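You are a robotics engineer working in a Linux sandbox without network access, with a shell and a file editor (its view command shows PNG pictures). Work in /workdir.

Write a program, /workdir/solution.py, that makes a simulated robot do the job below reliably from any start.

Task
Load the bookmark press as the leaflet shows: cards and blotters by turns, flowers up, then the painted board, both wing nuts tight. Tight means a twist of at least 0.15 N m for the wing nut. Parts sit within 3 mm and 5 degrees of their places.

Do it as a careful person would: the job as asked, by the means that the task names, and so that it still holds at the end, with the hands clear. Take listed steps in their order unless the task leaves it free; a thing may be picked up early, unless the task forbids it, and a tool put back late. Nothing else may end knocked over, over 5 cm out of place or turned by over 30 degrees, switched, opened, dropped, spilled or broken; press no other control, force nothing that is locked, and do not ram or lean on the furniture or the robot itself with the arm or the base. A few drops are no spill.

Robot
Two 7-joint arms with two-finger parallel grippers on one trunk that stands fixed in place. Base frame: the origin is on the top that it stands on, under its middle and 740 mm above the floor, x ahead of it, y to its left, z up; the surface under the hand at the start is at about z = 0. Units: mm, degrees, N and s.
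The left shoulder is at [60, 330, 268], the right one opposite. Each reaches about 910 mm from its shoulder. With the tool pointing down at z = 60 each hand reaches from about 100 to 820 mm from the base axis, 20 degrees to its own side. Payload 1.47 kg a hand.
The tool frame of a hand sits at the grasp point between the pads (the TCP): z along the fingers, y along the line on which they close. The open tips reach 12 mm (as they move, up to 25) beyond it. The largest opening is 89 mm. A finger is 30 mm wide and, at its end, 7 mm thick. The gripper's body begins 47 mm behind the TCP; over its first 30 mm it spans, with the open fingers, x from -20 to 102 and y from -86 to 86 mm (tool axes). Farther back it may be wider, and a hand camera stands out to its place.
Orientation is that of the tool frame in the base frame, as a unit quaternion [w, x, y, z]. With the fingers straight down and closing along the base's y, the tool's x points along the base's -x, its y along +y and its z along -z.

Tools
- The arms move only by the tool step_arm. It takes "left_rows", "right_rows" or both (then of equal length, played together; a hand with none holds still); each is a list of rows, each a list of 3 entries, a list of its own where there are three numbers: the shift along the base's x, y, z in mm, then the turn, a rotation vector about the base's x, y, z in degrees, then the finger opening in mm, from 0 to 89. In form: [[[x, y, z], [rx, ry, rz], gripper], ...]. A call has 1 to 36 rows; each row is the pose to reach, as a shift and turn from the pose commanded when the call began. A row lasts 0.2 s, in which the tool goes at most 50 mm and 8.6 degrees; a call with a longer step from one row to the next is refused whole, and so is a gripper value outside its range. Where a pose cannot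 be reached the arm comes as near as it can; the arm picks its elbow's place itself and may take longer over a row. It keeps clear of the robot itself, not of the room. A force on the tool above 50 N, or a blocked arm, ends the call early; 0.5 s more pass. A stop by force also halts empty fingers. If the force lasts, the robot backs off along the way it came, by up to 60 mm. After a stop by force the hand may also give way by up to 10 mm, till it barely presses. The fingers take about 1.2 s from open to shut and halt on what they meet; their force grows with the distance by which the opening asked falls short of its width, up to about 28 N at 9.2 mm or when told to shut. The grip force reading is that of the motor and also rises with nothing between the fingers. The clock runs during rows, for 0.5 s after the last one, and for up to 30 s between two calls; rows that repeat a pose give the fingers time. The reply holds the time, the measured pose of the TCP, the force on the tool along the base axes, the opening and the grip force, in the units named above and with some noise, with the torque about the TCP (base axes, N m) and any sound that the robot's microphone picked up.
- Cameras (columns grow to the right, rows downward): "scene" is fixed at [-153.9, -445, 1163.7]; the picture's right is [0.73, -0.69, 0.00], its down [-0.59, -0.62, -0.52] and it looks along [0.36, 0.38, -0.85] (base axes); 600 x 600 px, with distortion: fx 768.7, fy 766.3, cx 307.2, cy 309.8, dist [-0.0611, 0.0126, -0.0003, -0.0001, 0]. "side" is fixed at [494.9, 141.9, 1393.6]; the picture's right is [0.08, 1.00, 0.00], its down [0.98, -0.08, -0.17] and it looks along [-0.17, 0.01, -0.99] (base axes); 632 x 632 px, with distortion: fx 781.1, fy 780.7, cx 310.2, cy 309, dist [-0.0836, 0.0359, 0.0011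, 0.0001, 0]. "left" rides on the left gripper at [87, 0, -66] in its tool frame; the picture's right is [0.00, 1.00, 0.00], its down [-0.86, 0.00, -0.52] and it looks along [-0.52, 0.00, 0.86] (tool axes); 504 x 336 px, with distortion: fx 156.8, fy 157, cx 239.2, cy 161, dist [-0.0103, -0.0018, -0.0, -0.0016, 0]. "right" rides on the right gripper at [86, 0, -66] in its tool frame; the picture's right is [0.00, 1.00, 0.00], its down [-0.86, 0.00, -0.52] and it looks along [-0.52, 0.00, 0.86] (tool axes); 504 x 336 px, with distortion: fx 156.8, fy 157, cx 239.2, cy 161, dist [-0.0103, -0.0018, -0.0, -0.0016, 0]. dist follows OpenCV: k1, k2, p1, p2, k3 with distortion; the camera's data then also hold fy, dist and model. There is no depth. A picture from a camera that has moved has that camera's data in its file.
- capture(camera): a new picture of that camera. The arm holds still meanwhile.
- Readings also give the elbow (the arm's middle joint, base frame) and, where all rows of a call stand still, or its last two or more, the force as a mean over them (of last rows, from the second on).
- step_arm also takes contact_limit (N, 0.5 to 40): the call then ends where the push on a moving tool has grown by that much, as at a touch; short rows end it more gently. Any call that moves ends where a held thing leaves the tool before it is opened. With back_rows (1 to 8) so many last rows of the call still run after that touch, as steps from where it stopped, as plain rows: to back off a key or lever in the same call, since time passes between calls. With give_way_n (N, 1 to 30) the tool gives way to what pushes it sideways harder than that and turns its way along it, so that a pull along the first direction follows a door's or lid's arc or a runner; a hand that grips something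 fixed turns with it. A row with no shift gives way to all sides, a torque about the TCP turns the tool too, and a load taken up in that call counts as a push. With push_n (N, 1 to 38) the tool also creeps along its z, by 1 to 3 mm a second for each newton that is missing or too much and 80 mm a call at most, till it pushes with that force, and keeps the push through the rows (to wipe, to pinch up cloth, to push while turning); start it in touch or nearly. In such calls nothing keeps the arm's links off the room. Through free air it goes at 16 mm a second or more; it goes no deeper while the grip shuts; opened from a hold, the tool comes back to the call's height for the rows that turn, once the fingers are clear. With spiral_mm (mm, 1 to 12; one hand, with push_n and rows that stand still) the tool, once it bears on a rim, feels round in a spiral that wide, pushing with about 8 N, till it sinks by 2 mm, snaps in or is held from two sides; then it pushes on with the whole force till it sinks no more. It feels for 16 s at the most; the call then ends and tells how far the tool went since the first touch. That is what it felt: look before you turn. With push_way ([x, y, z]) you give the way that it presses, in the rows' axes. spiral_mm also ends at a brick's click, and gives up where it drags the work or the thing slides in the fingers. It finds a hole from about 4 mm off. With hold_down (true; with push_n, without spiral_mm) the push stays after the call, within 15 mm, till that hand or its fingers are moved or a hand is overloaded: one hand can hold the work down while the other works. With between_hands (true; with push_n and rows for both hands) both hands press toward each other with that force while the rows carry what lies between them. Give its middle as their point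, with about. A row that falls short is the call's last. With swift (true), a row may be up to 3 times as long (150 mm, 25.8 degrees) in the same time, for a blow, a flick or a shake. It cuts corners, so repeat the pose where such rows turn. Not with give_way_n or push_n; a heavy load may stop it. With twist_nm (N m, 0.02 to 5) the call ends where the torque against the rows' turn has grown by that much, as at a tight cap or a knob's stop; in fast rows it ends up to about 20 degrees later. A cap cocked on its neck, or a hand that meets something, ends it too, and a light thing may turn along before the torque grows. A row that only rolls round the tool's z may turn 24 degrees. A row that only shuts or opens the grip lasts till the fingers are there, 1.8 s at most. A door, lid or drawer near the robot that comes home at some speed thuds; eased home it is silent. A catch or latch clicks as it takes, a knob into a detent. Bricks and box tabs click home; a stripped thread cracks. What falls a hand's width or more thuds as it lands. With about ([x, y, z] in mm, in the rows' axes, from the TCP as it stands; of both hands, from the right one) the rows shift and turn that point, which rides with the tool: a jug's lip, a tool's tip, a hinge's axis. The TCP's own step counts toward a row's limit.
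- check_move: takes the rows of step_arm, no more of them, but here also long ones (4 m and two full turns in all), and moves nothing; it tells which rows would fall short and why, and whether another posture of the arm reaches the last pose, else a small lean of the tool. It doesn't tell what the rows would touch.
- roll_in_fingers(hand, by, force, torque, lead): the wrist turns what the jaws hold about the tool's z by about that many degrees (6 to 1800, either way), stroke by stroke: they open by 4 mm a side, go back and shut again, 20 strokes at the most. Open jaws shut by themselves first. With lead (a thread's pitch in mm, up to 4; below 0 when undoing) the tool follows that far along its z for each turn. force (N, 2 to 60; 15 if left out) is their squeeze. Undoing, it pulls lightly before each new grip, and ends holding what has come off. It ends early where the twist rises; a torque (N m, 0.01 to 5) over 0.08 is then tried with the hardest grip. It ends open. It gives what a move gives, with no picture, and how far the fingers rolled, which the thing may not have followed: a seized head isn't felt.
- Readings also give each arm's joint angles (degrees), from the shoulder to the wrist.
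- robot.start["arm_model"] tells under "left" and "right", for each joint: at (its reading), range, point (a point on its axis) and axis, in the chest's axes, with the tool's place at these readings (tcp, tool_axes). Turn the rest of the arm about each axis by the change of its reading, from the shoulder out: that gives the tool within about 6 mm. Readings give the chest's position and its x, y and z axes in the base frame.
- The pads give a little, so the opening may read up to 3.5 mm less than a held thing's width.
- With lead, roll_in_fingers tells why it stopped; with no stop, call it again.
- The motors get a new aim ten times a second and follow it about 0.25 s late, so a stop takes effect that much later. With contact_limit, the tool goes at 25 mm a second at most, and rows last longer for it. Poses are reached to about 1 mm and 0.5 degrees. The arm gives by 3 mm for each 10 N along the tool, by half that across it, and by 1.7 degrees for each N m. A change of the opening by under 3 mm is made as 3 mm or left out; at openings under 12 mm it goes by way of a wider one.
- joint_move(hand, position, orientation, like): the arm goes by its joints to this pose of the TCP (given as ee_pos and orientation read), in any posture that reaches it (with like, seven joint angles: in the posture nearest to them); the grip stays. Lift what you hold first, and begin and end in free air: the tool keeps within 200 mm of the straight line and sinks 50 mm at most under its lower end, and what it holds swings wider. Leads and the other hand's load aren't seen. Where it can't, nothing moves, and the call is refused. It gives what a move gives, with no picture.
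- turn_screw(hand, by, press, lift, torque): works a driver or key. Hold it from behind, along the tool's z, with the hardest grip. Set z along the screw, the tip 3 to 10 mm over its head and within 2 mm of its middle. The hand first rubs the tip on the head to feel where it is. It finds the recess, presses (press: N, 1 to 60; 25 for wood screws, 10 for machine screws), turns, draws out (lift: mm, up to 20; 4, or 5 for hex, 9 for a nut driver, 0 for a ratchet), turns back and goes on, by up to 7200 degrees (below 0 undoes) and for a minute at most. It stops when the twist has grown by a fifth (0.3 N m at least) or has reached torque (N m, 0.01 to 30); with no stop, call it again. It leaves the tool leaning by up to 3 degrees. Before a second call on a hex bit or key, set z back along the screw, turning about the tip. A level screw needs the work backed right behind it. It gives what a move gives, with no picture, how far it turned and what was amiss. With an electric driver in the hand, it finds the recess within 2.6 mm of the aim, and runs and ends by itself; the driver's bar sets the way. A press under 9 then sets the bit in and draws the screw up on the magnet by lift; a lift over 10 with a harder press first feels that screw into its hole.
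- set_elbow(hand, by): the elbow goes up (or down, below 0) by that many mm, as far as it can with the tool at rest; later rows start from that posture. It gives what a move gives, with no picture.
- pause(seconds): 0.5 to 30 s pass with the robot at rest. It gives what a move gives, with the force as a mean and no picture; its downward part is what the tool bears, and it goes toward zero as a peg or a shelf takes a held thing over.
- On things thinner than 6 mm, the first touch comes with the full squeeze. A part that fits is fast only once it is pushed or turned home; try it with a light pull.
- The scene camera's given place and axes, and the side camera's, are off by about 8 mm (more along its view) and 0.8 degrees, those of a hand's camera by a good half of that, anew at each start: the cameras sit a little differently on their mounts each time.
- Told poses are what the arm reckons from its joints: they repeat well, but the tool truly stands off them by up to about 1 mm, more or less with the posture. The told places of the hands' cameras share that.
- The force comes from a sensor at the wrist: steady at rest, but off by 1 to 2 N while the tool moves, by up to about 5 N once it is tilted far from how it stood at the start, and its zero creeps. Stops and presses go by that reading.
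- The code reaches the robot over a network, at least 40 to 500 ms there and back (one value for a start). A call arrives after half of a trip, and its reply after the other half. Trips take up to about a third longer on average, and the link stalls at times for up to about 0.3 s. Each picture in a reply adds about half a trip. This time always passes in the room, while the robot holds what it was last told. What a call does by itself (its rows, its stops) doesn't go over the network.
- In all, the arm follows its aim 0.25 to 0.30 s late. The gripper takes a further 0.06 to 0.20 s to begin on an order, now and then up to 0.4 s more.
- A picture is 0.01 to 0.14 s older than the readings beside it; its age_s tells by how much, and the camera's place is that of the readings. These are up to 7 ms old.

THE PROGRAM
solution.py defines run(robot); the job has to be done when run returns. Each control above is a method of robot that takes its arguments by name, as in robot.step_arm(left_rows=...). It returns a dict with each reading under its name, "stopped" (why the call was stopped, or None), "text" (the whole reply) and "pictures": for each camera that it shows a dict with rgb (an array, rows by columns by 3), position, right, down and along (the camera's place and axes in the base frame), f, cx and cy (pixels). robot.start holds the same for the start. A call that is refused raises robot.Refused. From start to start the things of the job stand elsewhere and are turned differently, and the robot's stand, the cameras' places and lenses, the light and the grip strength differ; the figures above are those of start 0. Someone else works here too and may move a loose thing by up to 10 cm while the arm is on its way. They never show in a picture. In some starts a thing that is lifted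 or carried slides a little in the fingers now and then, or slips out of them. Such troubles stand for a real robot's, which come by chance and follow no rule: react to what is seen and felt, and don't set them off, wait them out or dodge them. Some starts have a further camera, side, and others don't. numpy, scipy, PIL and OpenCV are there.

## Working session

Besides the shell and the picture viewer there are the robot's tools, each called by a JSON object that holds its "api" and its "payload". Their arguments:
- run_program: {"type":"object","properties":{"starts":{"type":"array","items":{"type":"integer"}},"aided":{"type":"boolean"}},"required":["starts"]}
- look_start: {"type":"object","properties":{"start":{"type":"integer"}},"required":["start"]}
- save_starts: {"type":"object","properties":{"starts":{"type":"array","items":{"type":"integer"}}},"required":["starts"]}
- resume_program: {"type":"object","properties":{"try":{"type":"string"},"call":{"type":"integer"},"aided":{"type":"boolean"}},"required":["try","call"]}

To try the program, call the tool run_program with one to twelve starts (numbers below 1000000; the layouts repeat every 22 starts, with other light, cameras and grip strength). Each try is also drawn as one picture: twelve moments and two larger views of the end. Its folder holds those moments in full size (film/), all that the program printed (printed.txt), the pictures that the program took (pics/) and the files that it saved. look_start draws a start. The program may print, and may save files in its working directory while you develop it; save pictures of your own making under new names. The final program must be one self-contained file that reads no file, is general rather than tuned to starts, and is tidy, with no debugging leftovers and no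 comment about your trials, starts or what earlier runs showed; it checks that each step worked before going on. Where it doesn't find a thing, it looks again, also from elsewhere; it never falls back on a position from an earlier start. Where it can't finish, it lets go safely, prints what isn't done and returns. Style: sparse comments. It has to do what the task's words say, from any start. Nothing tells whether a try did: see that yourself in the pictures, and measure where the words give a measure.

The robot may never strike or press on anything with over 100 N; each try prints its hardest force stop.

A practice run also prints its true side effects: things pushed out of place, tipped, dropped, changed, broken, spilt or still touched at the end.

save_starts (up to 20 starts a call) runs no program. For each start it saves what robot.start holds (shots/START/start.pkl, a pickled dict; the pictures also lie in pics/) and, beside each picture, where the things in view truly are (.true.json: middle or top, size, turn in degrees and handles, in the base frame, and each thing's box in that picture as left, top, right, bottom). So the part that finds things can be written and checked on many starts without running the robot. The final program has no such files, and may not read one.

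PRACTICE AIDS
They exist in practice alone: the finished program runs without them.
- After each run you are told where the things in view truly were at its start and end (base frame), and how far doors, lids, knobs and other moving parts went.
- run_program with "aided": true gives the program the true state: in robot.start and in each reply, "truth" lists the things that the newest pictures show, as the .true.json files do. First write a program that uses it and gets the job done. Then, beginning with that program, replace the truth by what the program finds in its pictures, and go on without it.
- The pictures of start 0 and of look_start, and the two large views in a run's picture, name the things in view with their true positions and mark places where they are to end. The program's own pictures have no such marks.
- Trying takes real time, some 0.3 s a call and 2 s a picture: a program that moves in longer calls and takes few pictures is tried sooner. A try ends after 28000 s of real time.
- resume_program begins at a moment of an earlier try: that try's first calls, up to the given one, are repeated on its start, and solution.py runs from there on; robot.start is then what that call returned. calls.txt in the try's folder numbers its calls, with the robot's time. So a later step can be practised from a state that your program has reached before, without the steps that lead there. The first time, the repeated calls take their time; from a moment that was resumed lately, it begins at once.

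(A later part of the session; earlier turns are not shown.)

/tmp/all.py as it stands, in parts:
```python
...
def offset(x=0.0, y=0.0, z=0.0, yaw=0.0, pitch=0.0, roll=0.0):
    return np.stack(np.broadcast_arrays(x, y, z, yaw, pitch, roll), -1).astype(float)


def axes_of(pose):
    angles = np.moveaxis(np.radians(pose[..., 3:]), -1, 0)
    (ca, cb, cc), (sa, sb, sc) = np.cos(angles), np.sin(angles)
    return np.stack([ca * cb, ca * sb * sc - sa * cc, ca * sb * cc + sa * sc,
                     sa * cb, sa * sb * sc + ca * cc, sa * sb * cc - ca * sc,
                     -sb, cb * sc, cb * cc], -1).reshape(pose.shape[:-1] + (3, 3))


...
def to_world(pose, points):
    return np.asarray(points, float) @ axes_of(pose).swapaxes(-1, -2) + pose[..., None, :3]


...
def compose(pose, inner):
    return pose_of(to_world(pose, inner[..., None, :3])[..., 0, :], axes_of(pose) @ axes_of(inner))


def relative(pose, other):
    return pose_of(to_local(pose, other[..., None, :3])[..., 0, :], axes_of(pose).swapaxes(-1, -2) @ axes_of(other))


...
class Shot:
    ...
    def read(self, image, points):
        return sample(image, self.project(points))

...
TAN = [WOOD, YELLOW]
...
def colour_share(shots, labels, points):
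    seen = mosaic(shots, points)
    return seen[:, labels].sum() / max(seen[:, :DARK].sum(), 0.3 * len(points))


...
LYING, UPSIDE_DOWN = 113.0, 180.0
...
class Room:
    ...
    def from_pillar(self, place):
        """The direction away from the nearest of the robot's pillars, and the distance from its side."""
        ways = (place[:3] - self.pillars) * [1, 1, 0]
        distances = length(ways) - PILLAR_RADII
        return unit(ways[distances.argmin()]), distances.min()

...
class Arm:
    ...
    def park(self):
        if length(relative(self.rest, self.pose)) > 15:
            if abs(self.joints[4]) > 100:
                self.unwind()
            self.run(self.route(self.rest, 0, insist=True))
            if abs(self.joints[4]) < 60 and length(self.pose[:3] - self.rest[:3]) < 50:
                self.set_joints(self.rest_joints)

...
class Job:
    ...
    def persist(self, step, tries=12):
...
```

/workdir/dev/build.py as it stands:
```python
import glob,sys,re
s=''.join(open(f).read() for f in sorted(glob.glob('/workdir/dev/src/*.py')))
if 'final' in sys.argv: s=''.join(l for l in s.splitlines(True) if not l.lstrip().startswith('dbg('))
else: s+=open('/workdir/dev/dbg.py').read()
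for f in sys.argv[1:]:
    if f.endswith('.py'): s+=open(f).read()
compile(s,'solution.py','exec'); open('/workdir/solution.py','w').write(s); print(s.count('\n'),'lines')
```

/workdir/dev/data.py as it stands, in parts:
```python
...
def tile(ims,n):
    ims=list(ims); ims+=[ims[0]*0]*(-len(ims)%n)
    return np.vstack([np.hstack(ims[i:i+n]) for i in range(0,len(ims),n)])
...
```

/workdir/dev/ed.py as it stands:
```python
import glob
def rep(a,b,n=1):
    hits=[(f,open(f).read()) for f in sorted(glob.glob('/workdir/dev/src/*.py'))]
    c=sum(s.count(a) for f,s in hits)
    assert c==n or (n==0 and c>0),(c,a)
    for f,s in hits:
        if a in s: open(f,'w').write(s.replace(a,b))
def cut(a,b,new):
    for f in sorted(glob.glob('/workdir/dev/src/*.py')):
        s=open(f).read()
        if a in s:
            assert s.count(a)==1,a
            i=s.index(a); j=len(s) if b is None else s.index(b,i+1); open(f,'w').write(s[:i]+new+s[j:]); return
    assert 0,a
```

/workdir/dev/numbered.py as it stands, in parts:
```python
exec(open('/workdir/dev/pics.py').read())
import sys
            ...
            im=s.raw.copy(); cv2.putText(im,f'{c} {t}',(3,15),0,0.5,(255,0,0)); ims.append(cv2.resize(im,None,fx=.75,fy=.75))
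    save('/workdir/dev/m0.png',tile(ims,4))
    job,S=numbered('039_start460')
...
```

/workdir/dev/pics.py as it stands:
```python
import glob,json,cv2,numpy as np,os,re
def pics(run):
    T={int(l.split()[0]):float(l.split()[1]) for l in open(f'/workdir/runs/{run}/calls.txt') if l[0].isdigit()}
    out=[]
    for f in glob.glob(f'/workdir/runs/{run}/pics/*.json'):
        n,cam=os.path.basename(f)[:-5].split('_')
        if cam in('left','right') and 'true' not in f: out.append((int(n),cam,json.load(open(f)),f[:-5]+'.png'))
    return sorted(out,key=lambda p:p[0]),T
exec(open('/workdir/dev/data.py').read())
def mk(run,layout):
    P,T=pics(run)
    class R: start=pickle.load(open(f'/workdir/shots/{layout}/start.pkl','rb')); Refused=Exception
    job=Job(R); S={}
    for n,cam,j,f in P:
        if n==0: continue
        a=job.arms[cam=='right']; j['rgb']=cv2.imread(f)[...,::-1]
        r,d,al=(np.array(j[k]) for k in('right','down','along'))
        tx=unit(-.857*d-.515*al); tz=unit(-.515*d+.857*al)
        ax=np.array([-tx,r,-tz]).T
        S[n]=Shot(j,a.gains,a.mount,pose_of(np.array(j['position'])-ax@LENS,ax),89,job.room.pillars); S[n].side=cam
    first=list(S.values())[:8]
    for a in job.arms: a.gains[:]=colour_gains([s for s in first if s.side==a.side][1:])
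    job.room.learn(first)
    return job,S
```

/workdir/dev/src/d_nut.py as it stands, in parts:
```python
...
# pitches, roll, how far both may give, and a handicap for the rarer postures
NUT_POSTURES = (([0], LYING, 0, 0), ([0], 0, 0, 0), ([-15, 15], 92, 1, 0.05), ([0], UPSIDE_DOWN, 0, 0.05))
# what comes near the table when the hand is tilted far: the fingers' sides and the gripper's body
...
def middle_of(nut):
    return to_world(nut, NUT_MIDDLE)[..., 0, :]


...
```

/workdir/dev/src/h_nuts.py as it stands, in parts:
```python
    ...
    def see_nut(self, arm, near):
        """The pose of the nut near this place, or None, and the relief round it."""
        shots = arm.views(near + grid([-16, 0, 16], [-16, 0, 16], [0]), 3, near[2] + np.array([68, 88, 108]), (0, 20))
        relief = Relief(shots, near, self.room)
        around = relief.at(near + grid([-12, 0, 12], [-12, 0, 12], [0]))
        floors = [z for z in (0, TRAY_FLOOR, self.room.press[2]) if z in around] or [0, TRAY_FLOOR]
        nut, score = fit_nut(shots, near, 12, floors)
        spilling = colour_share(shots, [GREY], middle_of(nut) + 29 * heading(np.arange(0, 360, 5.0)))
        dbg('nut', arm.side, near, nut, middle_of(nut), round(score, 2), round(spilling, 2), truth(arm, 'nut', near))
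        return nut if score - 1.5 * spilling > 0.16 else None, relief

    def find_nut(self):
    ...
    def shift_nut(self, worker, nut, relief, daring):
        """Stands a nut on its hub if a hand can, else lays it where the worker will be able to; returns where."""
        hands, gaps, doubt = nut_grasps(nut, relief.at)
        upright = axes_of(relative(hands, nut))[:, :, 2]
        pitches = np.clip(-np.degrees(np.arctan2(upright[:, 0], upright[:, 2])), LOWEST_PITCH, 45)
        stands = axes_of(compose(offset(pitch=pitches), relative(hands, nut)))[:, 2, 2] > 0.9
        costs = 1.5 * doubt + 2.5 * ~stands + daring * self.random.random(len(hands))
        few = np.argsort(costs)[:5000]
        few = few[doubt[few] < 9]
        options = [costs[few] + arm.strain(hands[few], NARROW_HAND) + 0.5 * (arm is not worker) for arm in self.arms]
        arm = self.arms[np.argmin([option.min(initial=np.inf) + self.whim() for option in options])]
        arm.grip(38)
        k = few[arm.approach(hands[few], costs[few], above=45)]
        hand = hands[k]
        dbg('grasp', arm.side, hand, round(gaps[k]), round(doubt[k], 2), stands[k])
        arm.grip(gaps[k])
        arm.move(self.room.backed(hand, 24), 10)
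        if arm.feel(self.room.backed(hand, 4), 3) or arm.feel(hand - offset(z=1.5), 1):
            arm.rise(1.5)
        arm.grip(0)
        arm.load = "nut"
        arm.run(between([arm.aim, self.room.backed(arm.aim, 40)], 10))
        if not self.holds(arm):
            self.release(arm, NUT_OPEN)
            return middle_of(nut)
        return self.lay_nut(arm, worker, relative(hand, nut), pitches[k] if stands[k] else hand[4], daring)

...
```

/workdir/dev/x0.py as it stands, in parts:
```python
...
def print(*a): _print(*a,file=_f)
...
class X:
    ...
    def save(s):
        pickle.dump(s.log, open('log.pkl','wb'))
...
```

```bash
cd /workdir && python - <<'E'
exec(open('dev/ed.py').read())
rep("([0], UPSIDE_DOWN, 0, 0.05))","([0], UPSIDE_DOWN, 0, 0.1))")
rep("""        return nut if score - 1.5 * spilling > 0.16 else None, relief
""","""        wooden = colour_share(shots, TAN, to_world(nut, NUT_POINTS))
        on_flange = self.room.from_pillar(middle_of(nut))[1] < -12
        return nut if score - 1.5 * spilling - wooden / 4 > 0.16 and not on_flange else None, relief
""")
rep("""        stands = axes_of(compose(offset(pitch=pitches), relative(hands, nut)))[:, 2, 2] > 0.9
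        costs = 1.5 * doubt + 2.5 * ~stands + daring""","""        enough = -0.7 if nut[5] == UPSIDE_DOWN else 0.9
        tipping = axes_of(compose(offset(pitch=pitches), relative(hands, nut)))[:, 2, 2] > enough
        costs = 1.5 * doubt + 2.5 * ~tipping + daring""")
rep("stands[k]","tipping[k]",2)
E
grep -n "stands" dev/src/*.py; sed -n 668,678p runs/059_start662/calls.txt
cat > dev/ud.py <<'E'

def _run(robot):
    job=Job(robot); job.layers=6; job.tight={-1}; job.started={-1}; job.room.press=offset(324,98,43,17)
    for a,m in zip(job.arms,([1.77,2.13,0,0.02,0.13,-0.18],[0.16,4.8,0.34,-0.57,0.25,0.04])): a.mount[:]=m; a.calibrated=True
    job.persist(job.fasten_next)
    for a in job.arms: a.park()
E
python dev/build.py dev/ud.py
```

```text
dev/src/c_sheet.py:166:    """Whether a bolt stands in each hole: its shank differs from what shows to either side."""
dev/src/g_job.py:444:        """Shifts the press, by as little as will do, if it stands too near the robot or the leaflet."""
668 978.4 s step_arm
669 982.2 s step_arm
670 982.3 s capture
671 984.3 s check_move
672 987.5 s step_arm
673 991.3 s step_arm
674 991.4 s check_move
675 993.6 s step_arm
676 993.7 s capture
677 993.9 s check_move
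678 995.3 s step_arm
2000 lines
```

{"api": "resume_program", "payload": {"try": "059_start662", "call": 676}}

```text
start 662: the program ran to its end; ended at 1782 s after 507 calls; force stops 0; side effects: none; picture: runs/061_start662/film.png
truly, at the start (base frame, mm): press base middle [324.0, 97.0, 25.0], turned 17.0 degrees; corrugated card middle [243.0, 450.0, 20.0], turned -100.0 degrees; daisy blotter middle [259.0, -184.0, 19.0], turned -77.0 degrees; corrugated card middle [327.0, 436.0, 20.0], turned -100.0 degrees; fern blotter middle [343.0, -167.0, 19.0], turned -77.0 degrees; corrugated card middle [412.0, 422.0, 20.0], turned -100.0 degrees; painted board middle [348.0, -111.0, 26.0], turned -165.0 degrees; wing nut middle [199.0, -84.0, 11.0], turned -169.0 degrees; wing nut middle [170.0, -273.0, 9.0], turned -15.0 degrees; bookmark press leaflet middle [623.0, 36.0, 133.0], turned -87.0 degrees; blotter tray middle [319.0, -172.0, 9.0], turned -77.0 degrees
truly, at the end (base frame, mm): press base middle [324.0, 101.0, 25.0], turned 15.0 degrees; corrugated card middle [325.0, 101.0, 22.0], turned -166.0 degrees; daisy blotter middle [325.0, 101.0, 19.0], turned 15.0 degrees; corrugated card middle [325.0, 101.0, 29.0], turned -166.0 degrees; fern blotter middle [325.0, 101.0, 26.0], turned 14.0 degrees; corrugated card middle [325.0, 102.0, 16.0], turned -165.0 degrees; painted board middle [325.0, 101.0, 37.0], turned -166.0 degrees; wing nut middle [245.0, 80.0, 52.0], turned -80.0 degrees; wing nut middle [403.0, 122.0, 52.0], turned -79.0 degrees; card tray middle [327.0, 436.0, 9.0], turned -100.0 degrees
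Looking again: the nut does not stand up.
```

```bash
cd /workdir; cp dev/solution_059.py solution.py; grep -E "^(nut|grasp|lay|taken|TROUBLE|survey|DROP)" runs/061_start662/out.txt | cut -c1-200
```

```text
survey {}
nut right [ 564. -346. 7.] [ 554.62 -342.31 18.5 47.55 0. 180. ] [ 554.62 -342.31 9.5 ] 0.28 0.0 
grasp right [ 558.95 -337.58 30.09 47.55 -27. 0. ] 23 0.0 True
lay [ 505. -345. 0. 105. 0. 0.] 3.0288668087234374 3.0288668087234374
nut right [ 505. -345. 7.] [ 507.74 -357.87 18.5 104.57 0. 180. ] [ 507.74 -357.87 9.5 ] 0.36 0.0 
grasp right [ 505.74 -350.14 29.58 104.57 -20. 0. ] 23 0.0 True
lay [ 505. -345. 0. 105. 0. 0.] 3.0288668087234374 3.0288668087234374
nut right [ 505. -345. 7.] [ 506.72 -357.12 18.5 104.62 0. 180. ] [ 506.72 -357.12 9.5 ] 0.36 0.0 
grasp right [ 503.96 -346.57 28.1 104.62 -10. 0. ] 23 0.0 True
lay [ 505. -345. 0. 105. 0. 0.] 3.0288668087234374 3.0288668087234374
nut right [ 505. -345. 7.] [ 506.1 -353.94 18.5 105.35 0. 180. ] [ 506.1 -353.94 9.5 ] 0.35 0.0 
grasp right [ 505.86 -353.07 28.1 105.35 -10. 0. ] 23 0.0 True
lay [ 535. -390. 0. 90. 0. 0.] 3.0606522332163317 3.0288668087234374
nut right [ 535. -390. 7.] [ 535.69 -405.39 18.5 91.54 0. 180. ] [ 535.69 -405.39 9.5 ] 0.41 0.0 
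grasp right [ 535.7 -405.81 30.09 -88.46 -27. 0. ] 23 0.0 True
lay [ 535. -390. 0. 90. 0. 0.] 3.0606522332163317 3.0288668087234365
nut right [ 535. -390. 7.] [ 533.53 -405.92 18.5 89.45 0. 180. ] [ 533.53 -405.92 9.5 ] 0.41 0.0 
grasp right [ 533.58 -401.5 30.09 89.45 -27. 0. ] 23 0.0 True
lay [ 505. -345. 0. 90. 0. 0.] 3.1107899669204278 3.0288668087234374
nut right [ 505. -345. 7.] [ 506.03 -359.1 18.5 91.77 0. 180. ] [ 506.03 -359.1 9.5 ] 0.36 0.0 
grasp right [ 505.97 -357.12 29.58 91.77 -20. 0. ] 23 0.0 True
lay [ 460. -360. 0. 105. 0. 0.] 3.577541805465221 3.0288668087234374
nut right [ 460. -360. 7.] [ 463.39 -373.26 18.5 105.48 0. 180. ] [ 463.39 -373.26 9.5 ] 0.43 0.0 
grasp right [ 461.8 -367.49 29.58 105.48 -20. 0. ] 23 0.0 True
lay [ 505. -345. 0. 90. 0. 0.] 3.1107899669204278 3.0288668087234374
nut right [ 505. -345. 7.] [ 503.93 -358.75 18.5 88.68 0. 180. ] [ 503.93 -358.75 9.5 ] 0.33 0.0 
TROUBLE the nut does not stand up
survey {}
nut right [ 512. -362. 7.] [ 504. -358.64 18.5 88.36 0. 180. ] [ 504. -358.64 9.5 ] 0.4 0.0 
grasp right [ 504.31 -347.74 28.1 88.36 -10. 0. ] 23 0.0 True
lay [ 475. -330. 0. 105. 0. 0.] 3.5611629539626644 2.874808035319303
nut right [ 475. -330. 7.] [ 476.42 -340.68 18.5 105.02 0. 180. ] [ 476.42 -340.68 9.5 ] 0.38 0.0 
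grasp right [ 474.35 -332.97 29.58 105.02 -20. 0. ] 23 0.0 True
lay [ 475. -330. 0. 105. 0. 0.] 3.5611629539626644 2.874808035319303
nut right [ 475. -330. 7.] [ 460.6 -346.83 6.88 105.51 -0.86 97.67] [ 469.19 -344.43 5.67] 0.71 0.0 
grasp right [ 472.39 -343.53 29.57 -164.49 -27. 0. ] 45 0.13 True
lay [280. 225. 0. 210. 0. 0.] 1.1535253067795923 1.1032243452868347
nut right [280. 225. 7.] [274.02 220.69 0. 125.25 0. 0. ] [274.02 220.69 9. ] 0.33 0.0 
taken [ 0.03 -0.06 -35.4 0. -0. -0. ] 
```

```bash
cd /workdir && python - <<'E'
exec(open('dev/ed.py').read())
rep("""        enough = -0.7 if nut[5] == UPSIDE_DOWN else 0.9
        tipping = axes_of(compose(offset(pitch=pitches), relative(hands, nut)))[:, 2, 2] > enough
""","""        _, flat, erect = axes_of(compose(offset(pitch=pitches), relative(hands, nut)))[:, 2].T
        tipping = np.abs(flat) > 0.7 if nut[5] == UPSIDE_DOWN else erect > 0.9
""")
E
python dev/build.py dev/ud.py
```

```text
2000 lines
```

{"api": "resume_program", "payload": {"try": "059_start662", "call": 676}}

```text
start 662: the program ran to its end; ended at 1360 s after 207 calls; force stops 0; side effects: none; picture: runs/062_start662/film.png
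truly, at the start (base frame, mm): press base middle [324.0, 97.0, 25.0], turned 17.0 degrees; corrugated card middle [243.0, 450.0, 20.0], turned -100.0 degrees; daisy blotter middle [259.0, -184.0, 19.0], turned -77.0 degrees; corrugated card middle [327.0, 436.0, 20.0], turned -100.0 degrees; fern blotter middle [343.0, -167.0, 19.0], turned -77.0 degrees; corrugated card middle [412.0, 422.0, 20.0], turned -100.0 degrees; painted board middle [348.0, -111.0, 26.0], turned -165.0 degrees; wing nut middle [199.0, -84.0, 11.0], turned -169.0 degrees; wing nut middle [170.0, -273.0, 9.0], turned -15.0 degrees; bookmark press leaflet middle [623.0, 36.0, 133.0], turned -87.0 degrees; blotter tray middle [319.0, -172.0, 9.0], turned -77.0 degrees
truly, at the end (base frame, mm): press base middle [324.0, 99.0, 25.0], turned 16.0 degrees; corrugated card middle [325.0, 99.0, 22.0], turned -164.0 degrees; daisy blotter middle [325.0, 99.0, 19.0], turned 16.0 degrees; corrugated card middle [325.0, 99.0, 29.0], turned -164.0 degrees; fern blotter middle [325.0, 99.0, 26.0], turned 16.0 degrees; corrugated card middle [325.0, 99.0, 16.0], turned -164.0 degrees; painted board middle [325.0, 99.0, 37.0], turned -164.0 degrees; wing nut middle [246.0, 76.0, 52.0], turned -79.0 degrees; wing nut middle [403.0, 122.0, 52.0], turned 101.0 degrees; card tray middle [327.0, 436.0, 9.0], turned -100.0 degrees
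```

```bash
cd /workdir && grep -E "^(nut|grasp|lay|taken|TROUBLE|survey|DROP|tighten|pull)" runs/062_start662/out.txt | cut -c1-200; python dev/build.py final && python dev/lint.py; diff solution.py dev/solution_059.py
```

```text
survey {}
nut right [ 564. -346. 7.] [ 554.58 -342.26 18.5 47.84 0. 180. ] [ 554.58 -342.26 9.5 ] 0.26 0.0 
grasp right [ 545.68 -334.21 25.21 137.84 -0. 0. ] 45 0.0 True
lay [ 490. -360. 0. 105. 0. 0.] 3.1521116204126605 3.1212491078491413
nut right [ 490. -360. 7.] [ 487.14 -350.22 8.61 13.97 0. 113. ] [ 489.14 -358.26 5.09] 0.46 0.0 
grasp right [ 493.41 -375.4 25.11 -76.03 65. 0. ] 45 0.13 True
lay [ 445. -360. 0. 285. 0. 0.] 1.6323631514035206 1.0983154484241369
nut right [ 445. -360. 7.] [ 444.34 -354.64 0. 15.61 0. 0. ] [ 444.34 -354.64 9. ] 0.29 0.0 
taken [ -0.2 -0.02 -34.8 0. 0. -0. ] 
pull 2.0999999999999996  
tighten 0.15168349826227184  
tighten 0.18168349826227184  
tighten 0.27168349826227184  
tighten 0.3016834982622718  
1926 lines
517,519c517
< LYING, UPSIDE_DOWN = 113.0, 180.0
< # pitches, roll, how far both may give, and a handicap for the rarer postures
< NUT_POSTURES = (([0], LYING, 0, 0), ([0], 0, 0, 0), ([-15, 15], 92, 1, 0.05), ([0], UPSIDE_DOWN, 0, 0.1))
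---
> LYING = 113.0
610,611c608,609
<         for pitches, roll, give, handicap in NUT_POSTURES:
<             yaws = np.arange(0, 360 if roll % 180 else 180, 15)
---
>         for pitches, roll, give, handicap in (([0], LYING, 0, 0), ([0], 0, 0, 0), ([-15, 15], 92, 1, 0.05)):
>             yaws = np.arange(0, 360 if roll else 180, 15)
618c616
<                 states[:, 5] = np.minimum(states[:, 5], max(roll, LYING) - 0.8 * np.abs(states[:, 4]))
---
>                 states[:, 5] = np.minimum(states[:, 5], LYING - 0.8 * np.abs(states[:, 4]))
1669,1671c1667
<         wooden = colour_share(shots, TAN, to_world(nut, NUT_POINTS))
<         on_flange = self.room.from_pillar(middle_of(nut))[1] < -12
<         return nut if score - 1.5 * spilling - wooden / 4 > 0.16 and not on_flange else None, relief
---
>         return nut if score - 1.5 * spilling > 0.16 else None, relief
1702,1704c1698,1699
<         _, flat, erect = axes_of(compose(offset(pitch=pitches), relative(hands, nut)))[:, 2].T
<         tipping = np.abs(flat) > 0.7 if nut[5] == UPSIDE_DOWN else erect > 0.9
<         costs = 1.5 * doubt + 2.5 * ~tipping + daring * self.random.random(len(hands))
---
>         stands = axes_of(compose(offset(pitch=pitches), relative(hands, nut)))[:, 2, 2] > 0.9
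>         costs = 1.5 * doubt + 2.5 * ~stands + daring * self.random.random(len(hands))
1722c1717
<         return self.lay_nut(arm, worker, relative(hand, nut), pitches[k] if tipping[k] else hand[4], daring)
---
>         return self.lay_nut(arm, worker, relative(hand, nut), pitches[k] if stands[k] else hand[4], daring)
```

```bash
cd /workdir && cp solution.py dev/solution_063.py && rm -rf dev/src_063 && cp -r dev/src dev/src_063
```

```text
(no output)
```

{"api": "run_program", "payload": {"starts": [671,672,673,674,675,676,677,678,679,680,681]}}

```text
start 671: the program ran to its end; ended at 1170 s after 728 calls; force stops 0; side effects: none; picture: runs/063_start671/film.png
truly, at the start (base frame, mm): press base middle [242.0, 171.0, 25.0], turned -86.0 degrees; corrugated card middle [256.0, 456.0, 20.0], turned -83.0 degrees; daisy blotter middle [250.0, -118.0, 19.0], turned -96.0 degrees; corrugated card middle [341.0, 467.0, 20.0], turned -83.0 degrees; fern blotter middle [335.0, -127.0, 20.0], turned -96.0 degrees; corrugated card middle [427.0, 477.0, 20.0], turned -83.0 degrees; painted board middle [388.0, -162.0, 25.0], turned -113.0 degrees; wing nut middle [147.0, -81.0, 8.0], turned 119.0 degrees; wing nut middle [201.0, -346.0, 5.0], turned 147.0 degrees; bookmark press leaflet middle [630.0, 249.0, 133.0], turned -91.0 degrees; blotter tray middle [311.0, -125.0, 9.0], turned -96.0 degrees
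truly, at the end (base frame, mm): press base middle [238.0, 175.0, 25.0], turned -86.0 degrees; corrugated card middle [237.0, 174.0, 29.0], turned -86.0 degrees; daisy blotter middle [238.0, 174.0, 19.0], turned -86.0 degrees; corrugated card middle [238.0, 175.0, 22.0], turned -86.0 degrees; fern blotter middle [237.0, 174.0, 26.0], turned -86.0 degrees; corrugated card middle [238.0, 175.0, 16.0], turned -86.0 degrees; painted board middle [238.0, 175.0, 37.0], turned -86.0 degrees; wing nut middle [244.0, 93.0, 52.0], turned -76.0 degrees; wing nut middle [232.0, 256.0, 52.0], turned -103.0 degrees; card tray middle [341.0, 467.0, 9.0], turned -83.0 degrees
The press is loaded and both wing nuts are tight.

start 672: the program ran to its end; ended at 1444 s after 823 calls; force stops 0; side effects: none; picture: runs/063_start672/film.png
truly, at the start (base frame, mm): press base middle [259.0, 121.0, 25.0], turned 178.0 degrees; corrugated card middle [234.0, 470.0, 20.0], turned -111.0 degrees; daisy blotter middle [292.0, -130.0, 19.0], turned -89.0 degrees; corrugated card middle [315.0, 439.0, 20.0], turned -111.0 degrees; fern blotter middle [379.0, -130.0, 19.0], turned -90.0 degrees; corrugated card middle [395.0, 409.0, 20.0], turned -111.0 degrees; painted board middle [408.0, -83.0, 26.0], turned 4.0 degrees; wing nut middle [69.0, 99.0, 5.0], turned -136.0 degrees; wing nut middle [69.0, -102.0, 5.0], turned 98.0 degrees; bookmark press leaflet middle [625.0, 156.0, 133.0], turned -90.0 degrees; blotter tray middle [355.0, -130.0, 9.0], turned -90.0 degrees; card tray middle [315.0, 439.0, 9.0], turned -111.0 degrees
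truly, at the end (base frame, mm): press base middle [259.0, 123.0, 25.0], turned 177.0 degrees; corrugated card middle [259.0, 123.0, 22.0], turned 178.0 degrees; daisy blotter middle [259.0, 123.0, 19.0], turned -2.0 degrees; corrugated card middle [259.0, 122.0, 29.0], turned 178.0 degrees; fern blotter middle [259.0, 122.0, 26.0], turned -2.0 degrees; corrugated card middle [259.0, 123.0, 16.0], turned 178.0 degrees; painted board middle [260.0, 122.0, 37.0], turned 178.0 degrees; wing nut middle [341.0, 119.0, 52.0], turned -164.0 degrees; wing nut middle [177.0, 126.0, 52.0], turned -28.0 degrees; card tray middle [315.0, 439.0, 9.0], turned -111.0 degrees
Looking again: the nut does not stand between the fingers.
The press is loaded and both wing nuts are tight.

start 673: the program ran to its end; ended at 2308 s after 1638 calls; force stops 0; side effects: none; picture: runs/063_start673/film.png
truly, at the start (base frame, mm): press base middle [229.0, -91.0, 25.0], turned 41.0 degrees; corrugated card middle [200.0, 171.0, 20.0], turned -88.0 degrees; daisy blotter middle [293.0, -430.0, 19.0], turned -90.0 degrees; corrugated card middle [286.0, 173.0, 20.0], turned -88.0 degrees; fern blotter middle [379.0, -430.0, 19.0], turned -90.0 degrees; corrugated card middle [371.0, 176.0, 20.0], turned -88.0 degrees; painted board middle [417.0, -411.0, 26.0], turned 69.0 degrees; wing nut middle [220.0, -314.0, 12.0], turned 162.0 degrees; wing nut middle [123.0, -604.0, 5.0], turned 106.0 degrees; bookmark press leaflet middle [614.0, -46.0, 133.0], turned -91.0 degrees; blotter tray middle [355.0, -430.0, 9.0], turned -90.0 degrees; card tray middle [286.0, 173.0, 9.0], turned -88.0 degrees
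truly, at the end (base frame, mm): press base middle [243.0, -107.0, 25.0], turned 26.0 degrees; corrugated card middle [242.0, -107.0, 22.0], turned -154.0 degrees; daisy blotter middle [243.0, -106.0, 19.0], turned 25.0 degrees; corrugated card middle [242.0, -107.0, 29.0], turned -154.0 degrees; fern blotter middle [242.0, -107.0, 26.0], turned 26.0 degrees; corrugated card middle [243.0, -106.0, 16.0], turned -154.0 degrees; painted board middle [242.0, -107.0, 37.0], turned -155.0 degrees; wing nut middle [317.0, -72.0, 52.0], turned -22.0 degrees; wing nut middle [169.0, -142.0, 52.0], turned 120.0 degrees; blotter tray middle [358.0, -433.0, 9.0], turned -90.0 degrees
Looking again: the right hand did not arrive (stopped in row 4 (right hand): the held thing left the tool; the commanded pose is now the measured one).
Looking again: the right hand did not arrive (stopped in row 8 (right hand): the held thing left the tool; the commanded pose is now the measured one).
Looking again: the right hand did not arrive (stopped in row 9 (right hand): the held thing left the tool; the commanded pose is now the measured one).
Looking again: the right hand did not arrive (stopped in row 4 (right hand): the held thing left the tool; the commanded pose is now the measured one).
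Looking again: the right hand did not arrive (stopped in row 11 (right hand): the held thing left the tool; the commanded pose is now the measured one).
Looking again: the nut is not where it should be.
Looking again: the left hand did not arrive (stopped in row 13 (left hand): the held thing left the tool; the commanded pose is now the measured one).
Looking again: the right hand did not arrive (stopped in row 13 (right hand): the held thing left the tool; the commanded pose is now the measured one).
Looking again: the right hand did not arrive (stopped in row 3 (right hand): the held thing left the tool; the commanded pose is now the measured one).
The press is loaded and both wing nuts are tight.

start 674: the program ran to its end; ended at 1463 s after 805 calls; force stops 0; side effects: none; picture: runs/063_start674/film.png
truly, at the start (base frame, mm): press base middle [226.0, 199.0, 25.0], turned 21.0 degrees; corrugated card middle [203.0, 513.0, 20.0], turned -97.0 degrees; daisy blotter middle [293.0, -80.0, 19.0], turned -90.0 degrees; corrugated card middle [289.0, 502.0, 20.0], turned -97.0 degrees; fern blotter middle [379.0, -80.0, 25.0], turned -90.0 degrees; corrugated card middle [374.0, 491.0, 20.0], turned -97.0 degrees; painted board middle [417.0, 35.0, 20.0], turned 68.0 degrees; wing nut middle [127.0, 80.0, 5.0], turned 173.0 degrees; wing nut middle [215.0, -272.0, 5.0], turned 128.0 degrees; bookmark press leaflet middle [627.0, 185.0, 133.0], turned -89.0 degrees; blotter tray middle [355.0, -80.0, 9.0], turned -90.0 degrees; card tray middle [289.0, 502.0, 9.0], turned -97.0 degrees
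truly, at the end (base frame, mm): press base middle [245.0, 162.0, 25.0], turned 7.0 degrees; corrugated card middle [246.0, 162.0, 22.0], turned -173.0 degrees; daisy blotter middle [246.0, 162.0, 19.0], turned 7.0 degrees; corrugated card middle [246.0, 161.0, 29.0], turned -173.0 degrees; fern blotter middle [246.0, 161.0, 26.0], turned 7.0 degrees; corrugated card middle [246.0, 163.0, 16.0], turned -173.0 degrees; painted board middle [245.0, 162.0, 37.0], turned 7.0 degrees; wing nut middle [164.0, 152.0, 52.0], turned -50.0 degrees; wing nut middle [326.0, 173.0, 52.0], turned -78.0 degrees; card tray middle [289.0, 502.0, 9.0], turned -97.0 degrees
The press is loaded and both wing nuts are tight.

start 675: the program ran to its end; ended at 1188 s after 778 calls; force stops 0; side effects: none; picture: runs/063_start675/film.png
truly, at the start (base frame, mm): press base middle [388.0, -115.0, 25.0], turned -149.0 degrees; corrugated card middle [196.0, 136.0, 20.0], turned -95.0 degrees; daisy blotter middle [293.0, -430.0, 19.0], turned -90.0 degrees; corrugated card middle [282.0, 128.0, 20.0], turned -95.0 degrees; fern blotter middle [379.0, -430.0, 19.0], turned -90.0 degrees; corrugated card middle [367.0, 120.0, 20.0], turned -95.0 degrees; painted board middle [406.0, -452.0, 26.0], turned 102.0 degrees; wing nut middle [153.0, -346.0, 5.0], turned 10.0 degrees; wing nut middle [363.0, -634.0, 5.0], turned 23.0 degrees; bookmark press leaflet middle [625.0, -166.0, 133.0], turned -91.0 degrees; card tray middle [282.0, 128.0, 9.0], turned -95.0 degrees
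truly, at the end (base frame, mm): press base middle [388.0, -115.0, 25.0], turned -152.0 degrees; corrugated card middle [388.0, -116.0, 16.0], turned -152.0 degrees; daisy blotter middle [388.0, -115.0, 19.0], turned 28.0 degrees; corrugated card middle [388.0, -115.0, 29.0], turned -152.0 degrees; fern blotter middle [388.0, -114.0, 26.0], turned 28.0 degrees; corrugated card middle [388.0, -115.0, 22.0], turned -152.0 degrees; painted board middle [388.0, -114.0, 37.0], turned -151.0 degrees; wing nut middle [316.0, -154.0, 52.0], turned -117.0 degrees; wing nut middle [460.0, -76.0, 52.0], turned -113.0 degrees; blotter tray middle [355.0, -430.0, 9.0], turned -90.0 degrees
Looking again: the right hand did not arrive (stopped in row 7 (right hand): the held thing left the tool; the commanded pose is now the measured one).
The press is loaded and both wing nuts are tight.

start 676: the program ran to its end; ended at 1206 s after 717 calls; force stops 0; side effects: none; picture: runs/063_start676/film.png
truly, at the start (base frame, mm): press base middle [380.0, 106.0, 25.0], turned -110.0 degrees; corrugated card middle [241.0, 390.0, 20.0], turned -83.0 degrees; daisy blotter middle [293.0, -180.0, 19.0], turned -90.0 degrees; corrugated card middle [326.0, 400.0, 20.0], turned -83.0 degrees; fern blotter middle [379.0, -180.0, 20.0], turned -90.0 degrees; corrugated card middle [412.0, 411.0, 20.0], turned -83.0 degrees; painted board middle [439.0, -165.0, 25.0], turned -80.0 degrees; wing nut middle [82.0, -97.0, 5.0], turned 111.0 degrees; wing nut middle [285.0, -360.0, 5.0], turned -63.0 degrees; bookmark press leaflet middle [629.0, 134.0, 133.0], turned -90.0 degrees; blotter tray middle [355.0, -180.0, 9.0], turned -90.0 degrees
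truly, at the end (base frame, mm): press base middle [383.0, 107.0, 25.0], turned -114.0 degrees; corrugated card middle [383.0, 107.0, 22.0], turned 66.0 degrees; daisy blotter middle [383.0, 108.0, 19.0], turned -114.0 degrees; corrugated card middle [384.0, 107.0, 29.0], turned -114.0 degrees; fern blotter middle [384.0, 107.0, 26.0], turned -114.0 degrees; corrugated card middle [383.0, 107.0, 16.0], turned -114.0 degrees; painted board middle [384.0, 107.0, 37.0], turned 66.0 degrees; wing nut middle [349.0, 32.0, 52.0], turned -81.0 degrees; wing nut middle [417.0, 182.0, 52.0], turned -84.0 degrees; card tray middle [326.0, 400.0, 9.0], turned -83.0 degrees
The press is loaded and both wing nuts are tight.

start 677: the program ran to its end; ended at 1243 s after 774 calls; force stops 0; side effects: none; picture: runs/063_start677/film.png
truly, at the start (base frame, mm): press base middle [275.0, 200.0, 25.0], turned -30.0 degrees; corrugated card middle [203.0, 485.0, 20.0], turned -96.0 degrees; daisy blotter middle [293.0, -130.0, 19.0], turned -90.0 degrees; corrugated card middle [289.0, 476.0, 20.0], turned -96.0 degrees; fern blotter middle [379.0, -130.0, 19.0], turned -90.0 degrees; corrugated card middle [374.0, 467.0, 20.0], turned -96.0 degrees; painted board middle [447.0, -153.0, 25.0], turned -13.0 degrees; wing nut middle [260.0, 53.0, 5.0], turned -164.0 degrees; wing nut middle [69.0, -144.0, 5.0], turned -96.0 degrees; bookmark press leaflet middle [624.0, 150.0, 133.0], turned -90.0 degrees; blotter tray middle [355.0, -130.0, 9.0], turned -90.0 degrees
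truly, at the end (base frame, mm): press base middle [297.0, 166.0, 25.0], turned -31.0 degrees; corrugated card middle [297.0, 166.0, 29.0], turned 149.0 degrees; daisy blotter middle [297.0, 166.0, 19.0], turned -31.0 degrees; corrugated card middle [297.0, 166.0, 22.0], turned 149.0 degrees; fern blotter middle [297.0, 166.0, 26.0], turned -31.0 degrees; corrugated card middle [297.0, 166.0, 16.0], turned 149.0 degrees; painted board middle [297.0, 167.0, 37.0], turned 149.0 degrees; wing nut middle [227.0, 208.0, 52.0], turned 79.0 degrees; wing nut middle [367.0, 123.0, 52.0], turned 106.0 degrees; card tray middle [289.0, 476.0, 9.0], turned -96.0 degrees
The press is loaded and both wing nuts are tight.

start 678: the program ran to its end; ended at 1248 s after 766 calls; force stops 0; side effects: none; picture: runs/063_start678/film.png
truly, at the start (base frame, mm): press base middle [349.0, -154.0, 25.0], turned 91.0 degrees; corrugated card middle [186.0, 107.0, 20.0], turned -84.0 degrees; daisy blotter middle [271.0, -472.0, 19.0], turned -89.0 degrees; corrugated card middle [272.0, 117.0, 20.0], turned -84.0 degrees; fern blotter middle [357.0, -470.0, 24.0], turned -89.0 degrees; corrugated card middle [357.0, 126.0, 20.0], turned -84.0 degrees; painted board middle [412.0, -542.0, 24.0], turned 84.0 degrees; wing nut middle [211.0, -443.0, 11.0], turned -77.0 degrees; wing nut middle [218.0, -620.0, 9.0], turned -57.0 degrees; bookmark press leaflet middle [618.0, -201.0, 133.0], turned -93.0 degrees; card tray middle [272.0, 117.0, 9.0], turned -84.0 degrees
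truly, at the end (base frame, mm): press base middle [345.0, -151.0, 25.0], turned 90.0 degrees; corrugated card middle [346.0, -150.0, 22.0], turned -90.0 degrees; daisy blotter middle [345.0, -151.0, 19.0], turned -91.0 degrees; corrugated card middle [345.0, -150.0, 29.0], turned -90.0 degrees; fern blotter middle [346.0, -150.0, 26.0], turned -90.0 degrees; corrugated card middle [346.0, -151.0, 16.0], turned -90.0 degrees; painted board middle [346.0, -150.0, 37.0], turned 90.0 degrees; wing nut middle [345.0, -233.0, 52.0], turned 37.0 degrees; wing nut middle [345.0, -69.0, 52.0], turned 65.0 degrees; blotter tray middle [333.0, -480.0, 9.0], turned -86.0 degrees
The press is loaded and both wing nuts are tight.

start 679: the program ran to its end; ended at 1653 s after 933 calls; force stops 0; side effects: none; picture: runs/063_start679/film.png
truly, at the start (base frame, mm): press base middle [373.0, 144.0, 25.0], turned 126.0 degrees; corrugated card middle [204.0, 472.0, 20.0], turned -90.0 degrees; daisy blotter middle [233.0, -141.0, 19.0], turned -91.0 degrees; corrugated card middle [290.0, 473.0, 20.0], turned -90.0 degrees; fern blotter middle [318.0, -147.0, 25.0], turned -91.0 degrees; corrugated card middle [376.0, 473.0, 20.0], turned -90.0 degrees; painted board middle [339.0, -211.0, 25.0], turned -140.0 degrees; wing nut middle [179.0, 61.0, 5.0], turned -167.0 degrees; wing nut middle [35.0, -111.0, 5.0], turned 131.0 degrees; blotter tray middle [295.0, -146.0, 9.0], turned -92.0 degrees; bookmark press leaflet middle [581.0, 161.0, 133.0], turned -91.0 degrees
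truly, at the end (base frame, mm): press base middle [342.0, 120.0, 25.0], turned 122.0 degrees; corrugated card middle [343.0, 120.0, 29.0], turned 122.0 degrees; daisy blotter middle [343.0, 120.0, 19.0], turned -58.0 degrees; corrugated card middle [343.0, 120.0, 22.0], turned 122.0 degrees; fern blotter middle [343.0, 120.0, 26.0], turned -58.0 degrees; corrugated card middle [342.0, 121.0, 16.0], turned -58.0 degrees; painted board middle [342.0, 120.0, 37.0], turned -58.0 degrees; wing nut middle [386.0, 50.0, 52.0], turned 19.0 degrees; wing nut middle [299.0, 189.0, 52.0], turned 115.0 degrees; card tray middle [290.0, 473.0, 9.0], turned -90.0 degrees
Looking again: the left hand did not arrive (stopped in row 10 (left hand): the held thing left the tool; the commanded pose is now the measured one).
Looking again: the right hand did not arrive (stopped in row 4 (right hand): the held thing left the tool; the commanded pose is now the measured one).
The press is loaded and both wing nuts are tight.

start 680: the program ran to its end; ended at 1258 s after 725 calls; force stops 0; side effects: none; picture: runs/063_start680/film.png
truly, at the start (base frame, mm): press base middle [289.0, 62.0, 25.0], turned 15.0 degrees; corrugated card middle [223.0, 298.0, 20.0], turned -87.0 degrees; daisy blotter middle [293.0, -230.0, 19.0], turned -90.0 degrees; corrugated card middle [309.0, 302.0, 20.0], turned -87.0 degrees; fern blotter middle [379.0, -230.0, 19.0], turned -90.0 degrees; corrugated card middle [395.0, 305.0, 20.0], turned -87.0 degrees; painted board middle [427.0, -243.0, 26.0], turned 77.0 degrees; wing nut middle [35.0, -84.0, 5.0], turned -103.0 degrees; wing nut middle [123.0, -255.0, 5.0], turned 8.0 degrees; blotter tray middle [355.0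, -230.0, 9.0], turned -90.0 degrees; bookmark press leaflet middle [627.0, 62.0, 133.0], turned -91.0 degrees
truly, at the end (base frame, mm): press base middle [290.0, 62.0, 25.0], turned 11.0 degrees; corrugated card middle [290.0, 61.0, 22.0], turned 11.0 degrees; daisy blotter middle [290.0, 62.0, 19.0], turned 11.0 degrees; corrugated card middle [289.0, 61.0, 29.0], turned -169.0 degrees; fern blotter middle [290.0, 61.0, 26.0], turned 11.0 degrees; corrugated card middle [290.0, 62.0, 16.0], turned -169.0 degrees; painted board middle [290.0, 61.0, 37.0], turned -169.0 degrees; wing nut middle [209.0, 46.0, 52.0], turned 98.0 degrees; wing nut middle [370.0, 77.0, 52.0], turned 101.0 degrees; blotter tray middle [355.0, -230.0, 9.0], turned -90.0 degrees; card tray middle [309.0, 302.0, 9.0], turned -87.0 degrees
The press is loaded and both wing nuts are tight.

start 681: the program ran to its end; ended at 1267 s after 821 calls; force stops 0; side effects: none; picture: runs/063_start681/film.png
truly, at the start (base frame, mm): press base middle [374.0, 243.0, 25.0], turned -144.0 degrees; corrugated card middle [225.0, 478.0, 20.0], turned -91.0 degrees; daisy blotter middle [293.0, -130.0, 19.0], turned -90.0 degrees; corrugated card middle [311.0, 477.0, 20.0], turned -91.0 degrees; fern blotter middle [379.0, -130.0, 22.0], turned -89.0 degrees; corrugated card middle [397.0, 475.0, 20.0], turned -91.0 degrees; painted board middle [441.0, -43.0, 23.0], turned 64.0 degrees; wing nut middle [360.0, 100.0, 5.0], turned 47.0 degrees; wing nut middle [108.0, -147.0, 5.0], turned 71.0 degrees; blotter tray middle [355.0, -130.0, 9.0], turned -90.0 degrees; bookmark press leaflet middle [627.0, 172.0, 133.0], turned -90.0 degrees
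truly, at the end (base frame, mm): press base middle [374.0, 241.0, 25.0], turned -147.0 degrees; corrugated card middle [374.0, 240.0, 29.0], turned -147.0 degrees; daisy blotter middle [375.0, 240.0, 19.0], turned -147.0 degrees; corrugated card middle [374.0, 240.0, 22.0], turned -147.0 degrees; fern blotter middle [374.0, 240.0, 26.0], turned -147.0 degrees; corrugated card middle [374.0, 240.0, 16.0], turned -147.0 degrees; painted board middle [374.0, 240.0, 37.0], turned 33.0 degrees; wing nut middle [443.0, 286.0, 52.0], turned -141.0 degrees; wing nut middle [306.0, 196.0, 52.0], turned -174.0 degrees; card tray middle [311.0, 477.0, 9.0], turned -91.0 degrees
Looking again: the left hand did not arrive (stopped in row 3 (left hand): the held thing left the tool; the commanded pose is now the measured one).
The press is loaded and both wing nuts are tight.
```

```bash
cd /workdir && cat > dev/t_drop.py <<'E'
exec(open('/workdir/dev/pics.py').read())
ims=[]
for run in sys.argv[1:]:
    job,S=mk(run,int(run.split('start')[1])%22); P,T=pics(run); ns=list(S)
    sv=[i for i,n in enumerate(ns) if i>8 and S[n].hand[2]>210 and abs(S[n].hand[1])>440 and 15<S[n].hand[4]<29 and not (S[ns[i-4]].hand[2]>210 and abs(S[ns[i-4]].hand[1])>440)]
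    for i in sv:
        print(run,[(n,S[n].side[0],tuple(S[n].hand[:3].astype(int).tolist())) for n in ns[i-5:i+1]])
        for n in (ns[i-4],ns[i-1]):
            im=S[n].raw[:260,90:390].copy(); cv2.putText(im,f'{run[-3:]} #{n}',(3,15),0,0.5,(255,0,0)); ims.append(im)
save('/workdir/dev/m0.png',tile(ims,6))
E
python dev/t_drop.py 063_start673 063_start672
```

```text
063_start673 [(117, 'r', (455, -480, 110)), (120, 'r', (417, -407, 90)), (134, 'r', (248, -118, 130)), (139, 'r', (187, -84, 129)), (142, 'r', (259, -73, 130)), (150, 'r', (312, -465, 239))]
063_start673 [(220, 'r', (371, -375, 110)), (224, 'r', (411, -423, 92)), (237, 'r', (209, -65, 130)), (241, 'r', (272, -98, 129)), (244, 'r', (261, -73, 130)), (252, 'r', (329, -493, 227))]
063_start673 [(415, 'r', (202, 101, 110)), (419, 'r', (197, 173, 81)), (431, 'r', (248, -119, 130)), (436, 'r', (187, -85, 130)), (439, 'r', (261, -73, 130)), (459, 'r', (341, -476, 241))]
063_start673 [(670, 'r', (523, -519, 59)), (671, 'r', (523, -519, 60)), (682, 'r', (185, -84, 129)), (686, 'r', (271, -99, 130)), (689, 'r', (260, -72, 130)), (696, 'r', (335, -476, 235))]
063_start673 [(794, 'r', (562, -526, 49)), (795, 'r', (562, -526, 49)), (805, 'r', (185, -85, 129)), (809, 'r', (271, -99, 130)), (812, 'r', (260, -73, 130)), (819, 'r', (322, -471, 228))]
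063_start673 [(975, 'l', (283, -220, 74)), (978, 'l', (333, -237, 73)), (999, 'l', (448, -133, 73)), (1002, 'l', (422, -79, 74)), (1005, 'l', (367, -133, 73)), (1012, 'l', (315, 471, 241))]
063_start673 [(1054, 'r', (431, -182, 75)), (1057, 'r', (395, -272, 75)), (1065, 'l', (185, -61, 109)), (1069, 'l', (260, -70, 128)), (1073, 'l', (236, -99, 108)), (1101, 'l', (325, 484, 226))]
063_start673 [(1399, 'r', (289, -284, 81)), (1404, 'r', (292, -284, 81)), (1424, 'r', (346, -221, 75)), (1427, 'r', (401, -221, 74)), (1430, 'r', (376, -252, 75)), (1452, 'r', (354, -472, 240))]
063_start673 [(1507, 'r', (196, -108, 109)), (1510, 'r', (256, -115, 110)), (1513, 'r', (346, -231, 77)), (1516, 'r', (400, -230, 77)), (1519, 'r', (375, -261, 77)), (1539, 'r', (349, -456, 243))]
063_start672 [(473, 'r', (251, 100, 110)), (478, 'r', (267, 99, 110)), (507, 'r', (241, 145, 75)), (511, 'r', (239, 144, 75)), (514, 'r', (264, 206, 75)), (529, 'r', (332, -481, 229))]
```

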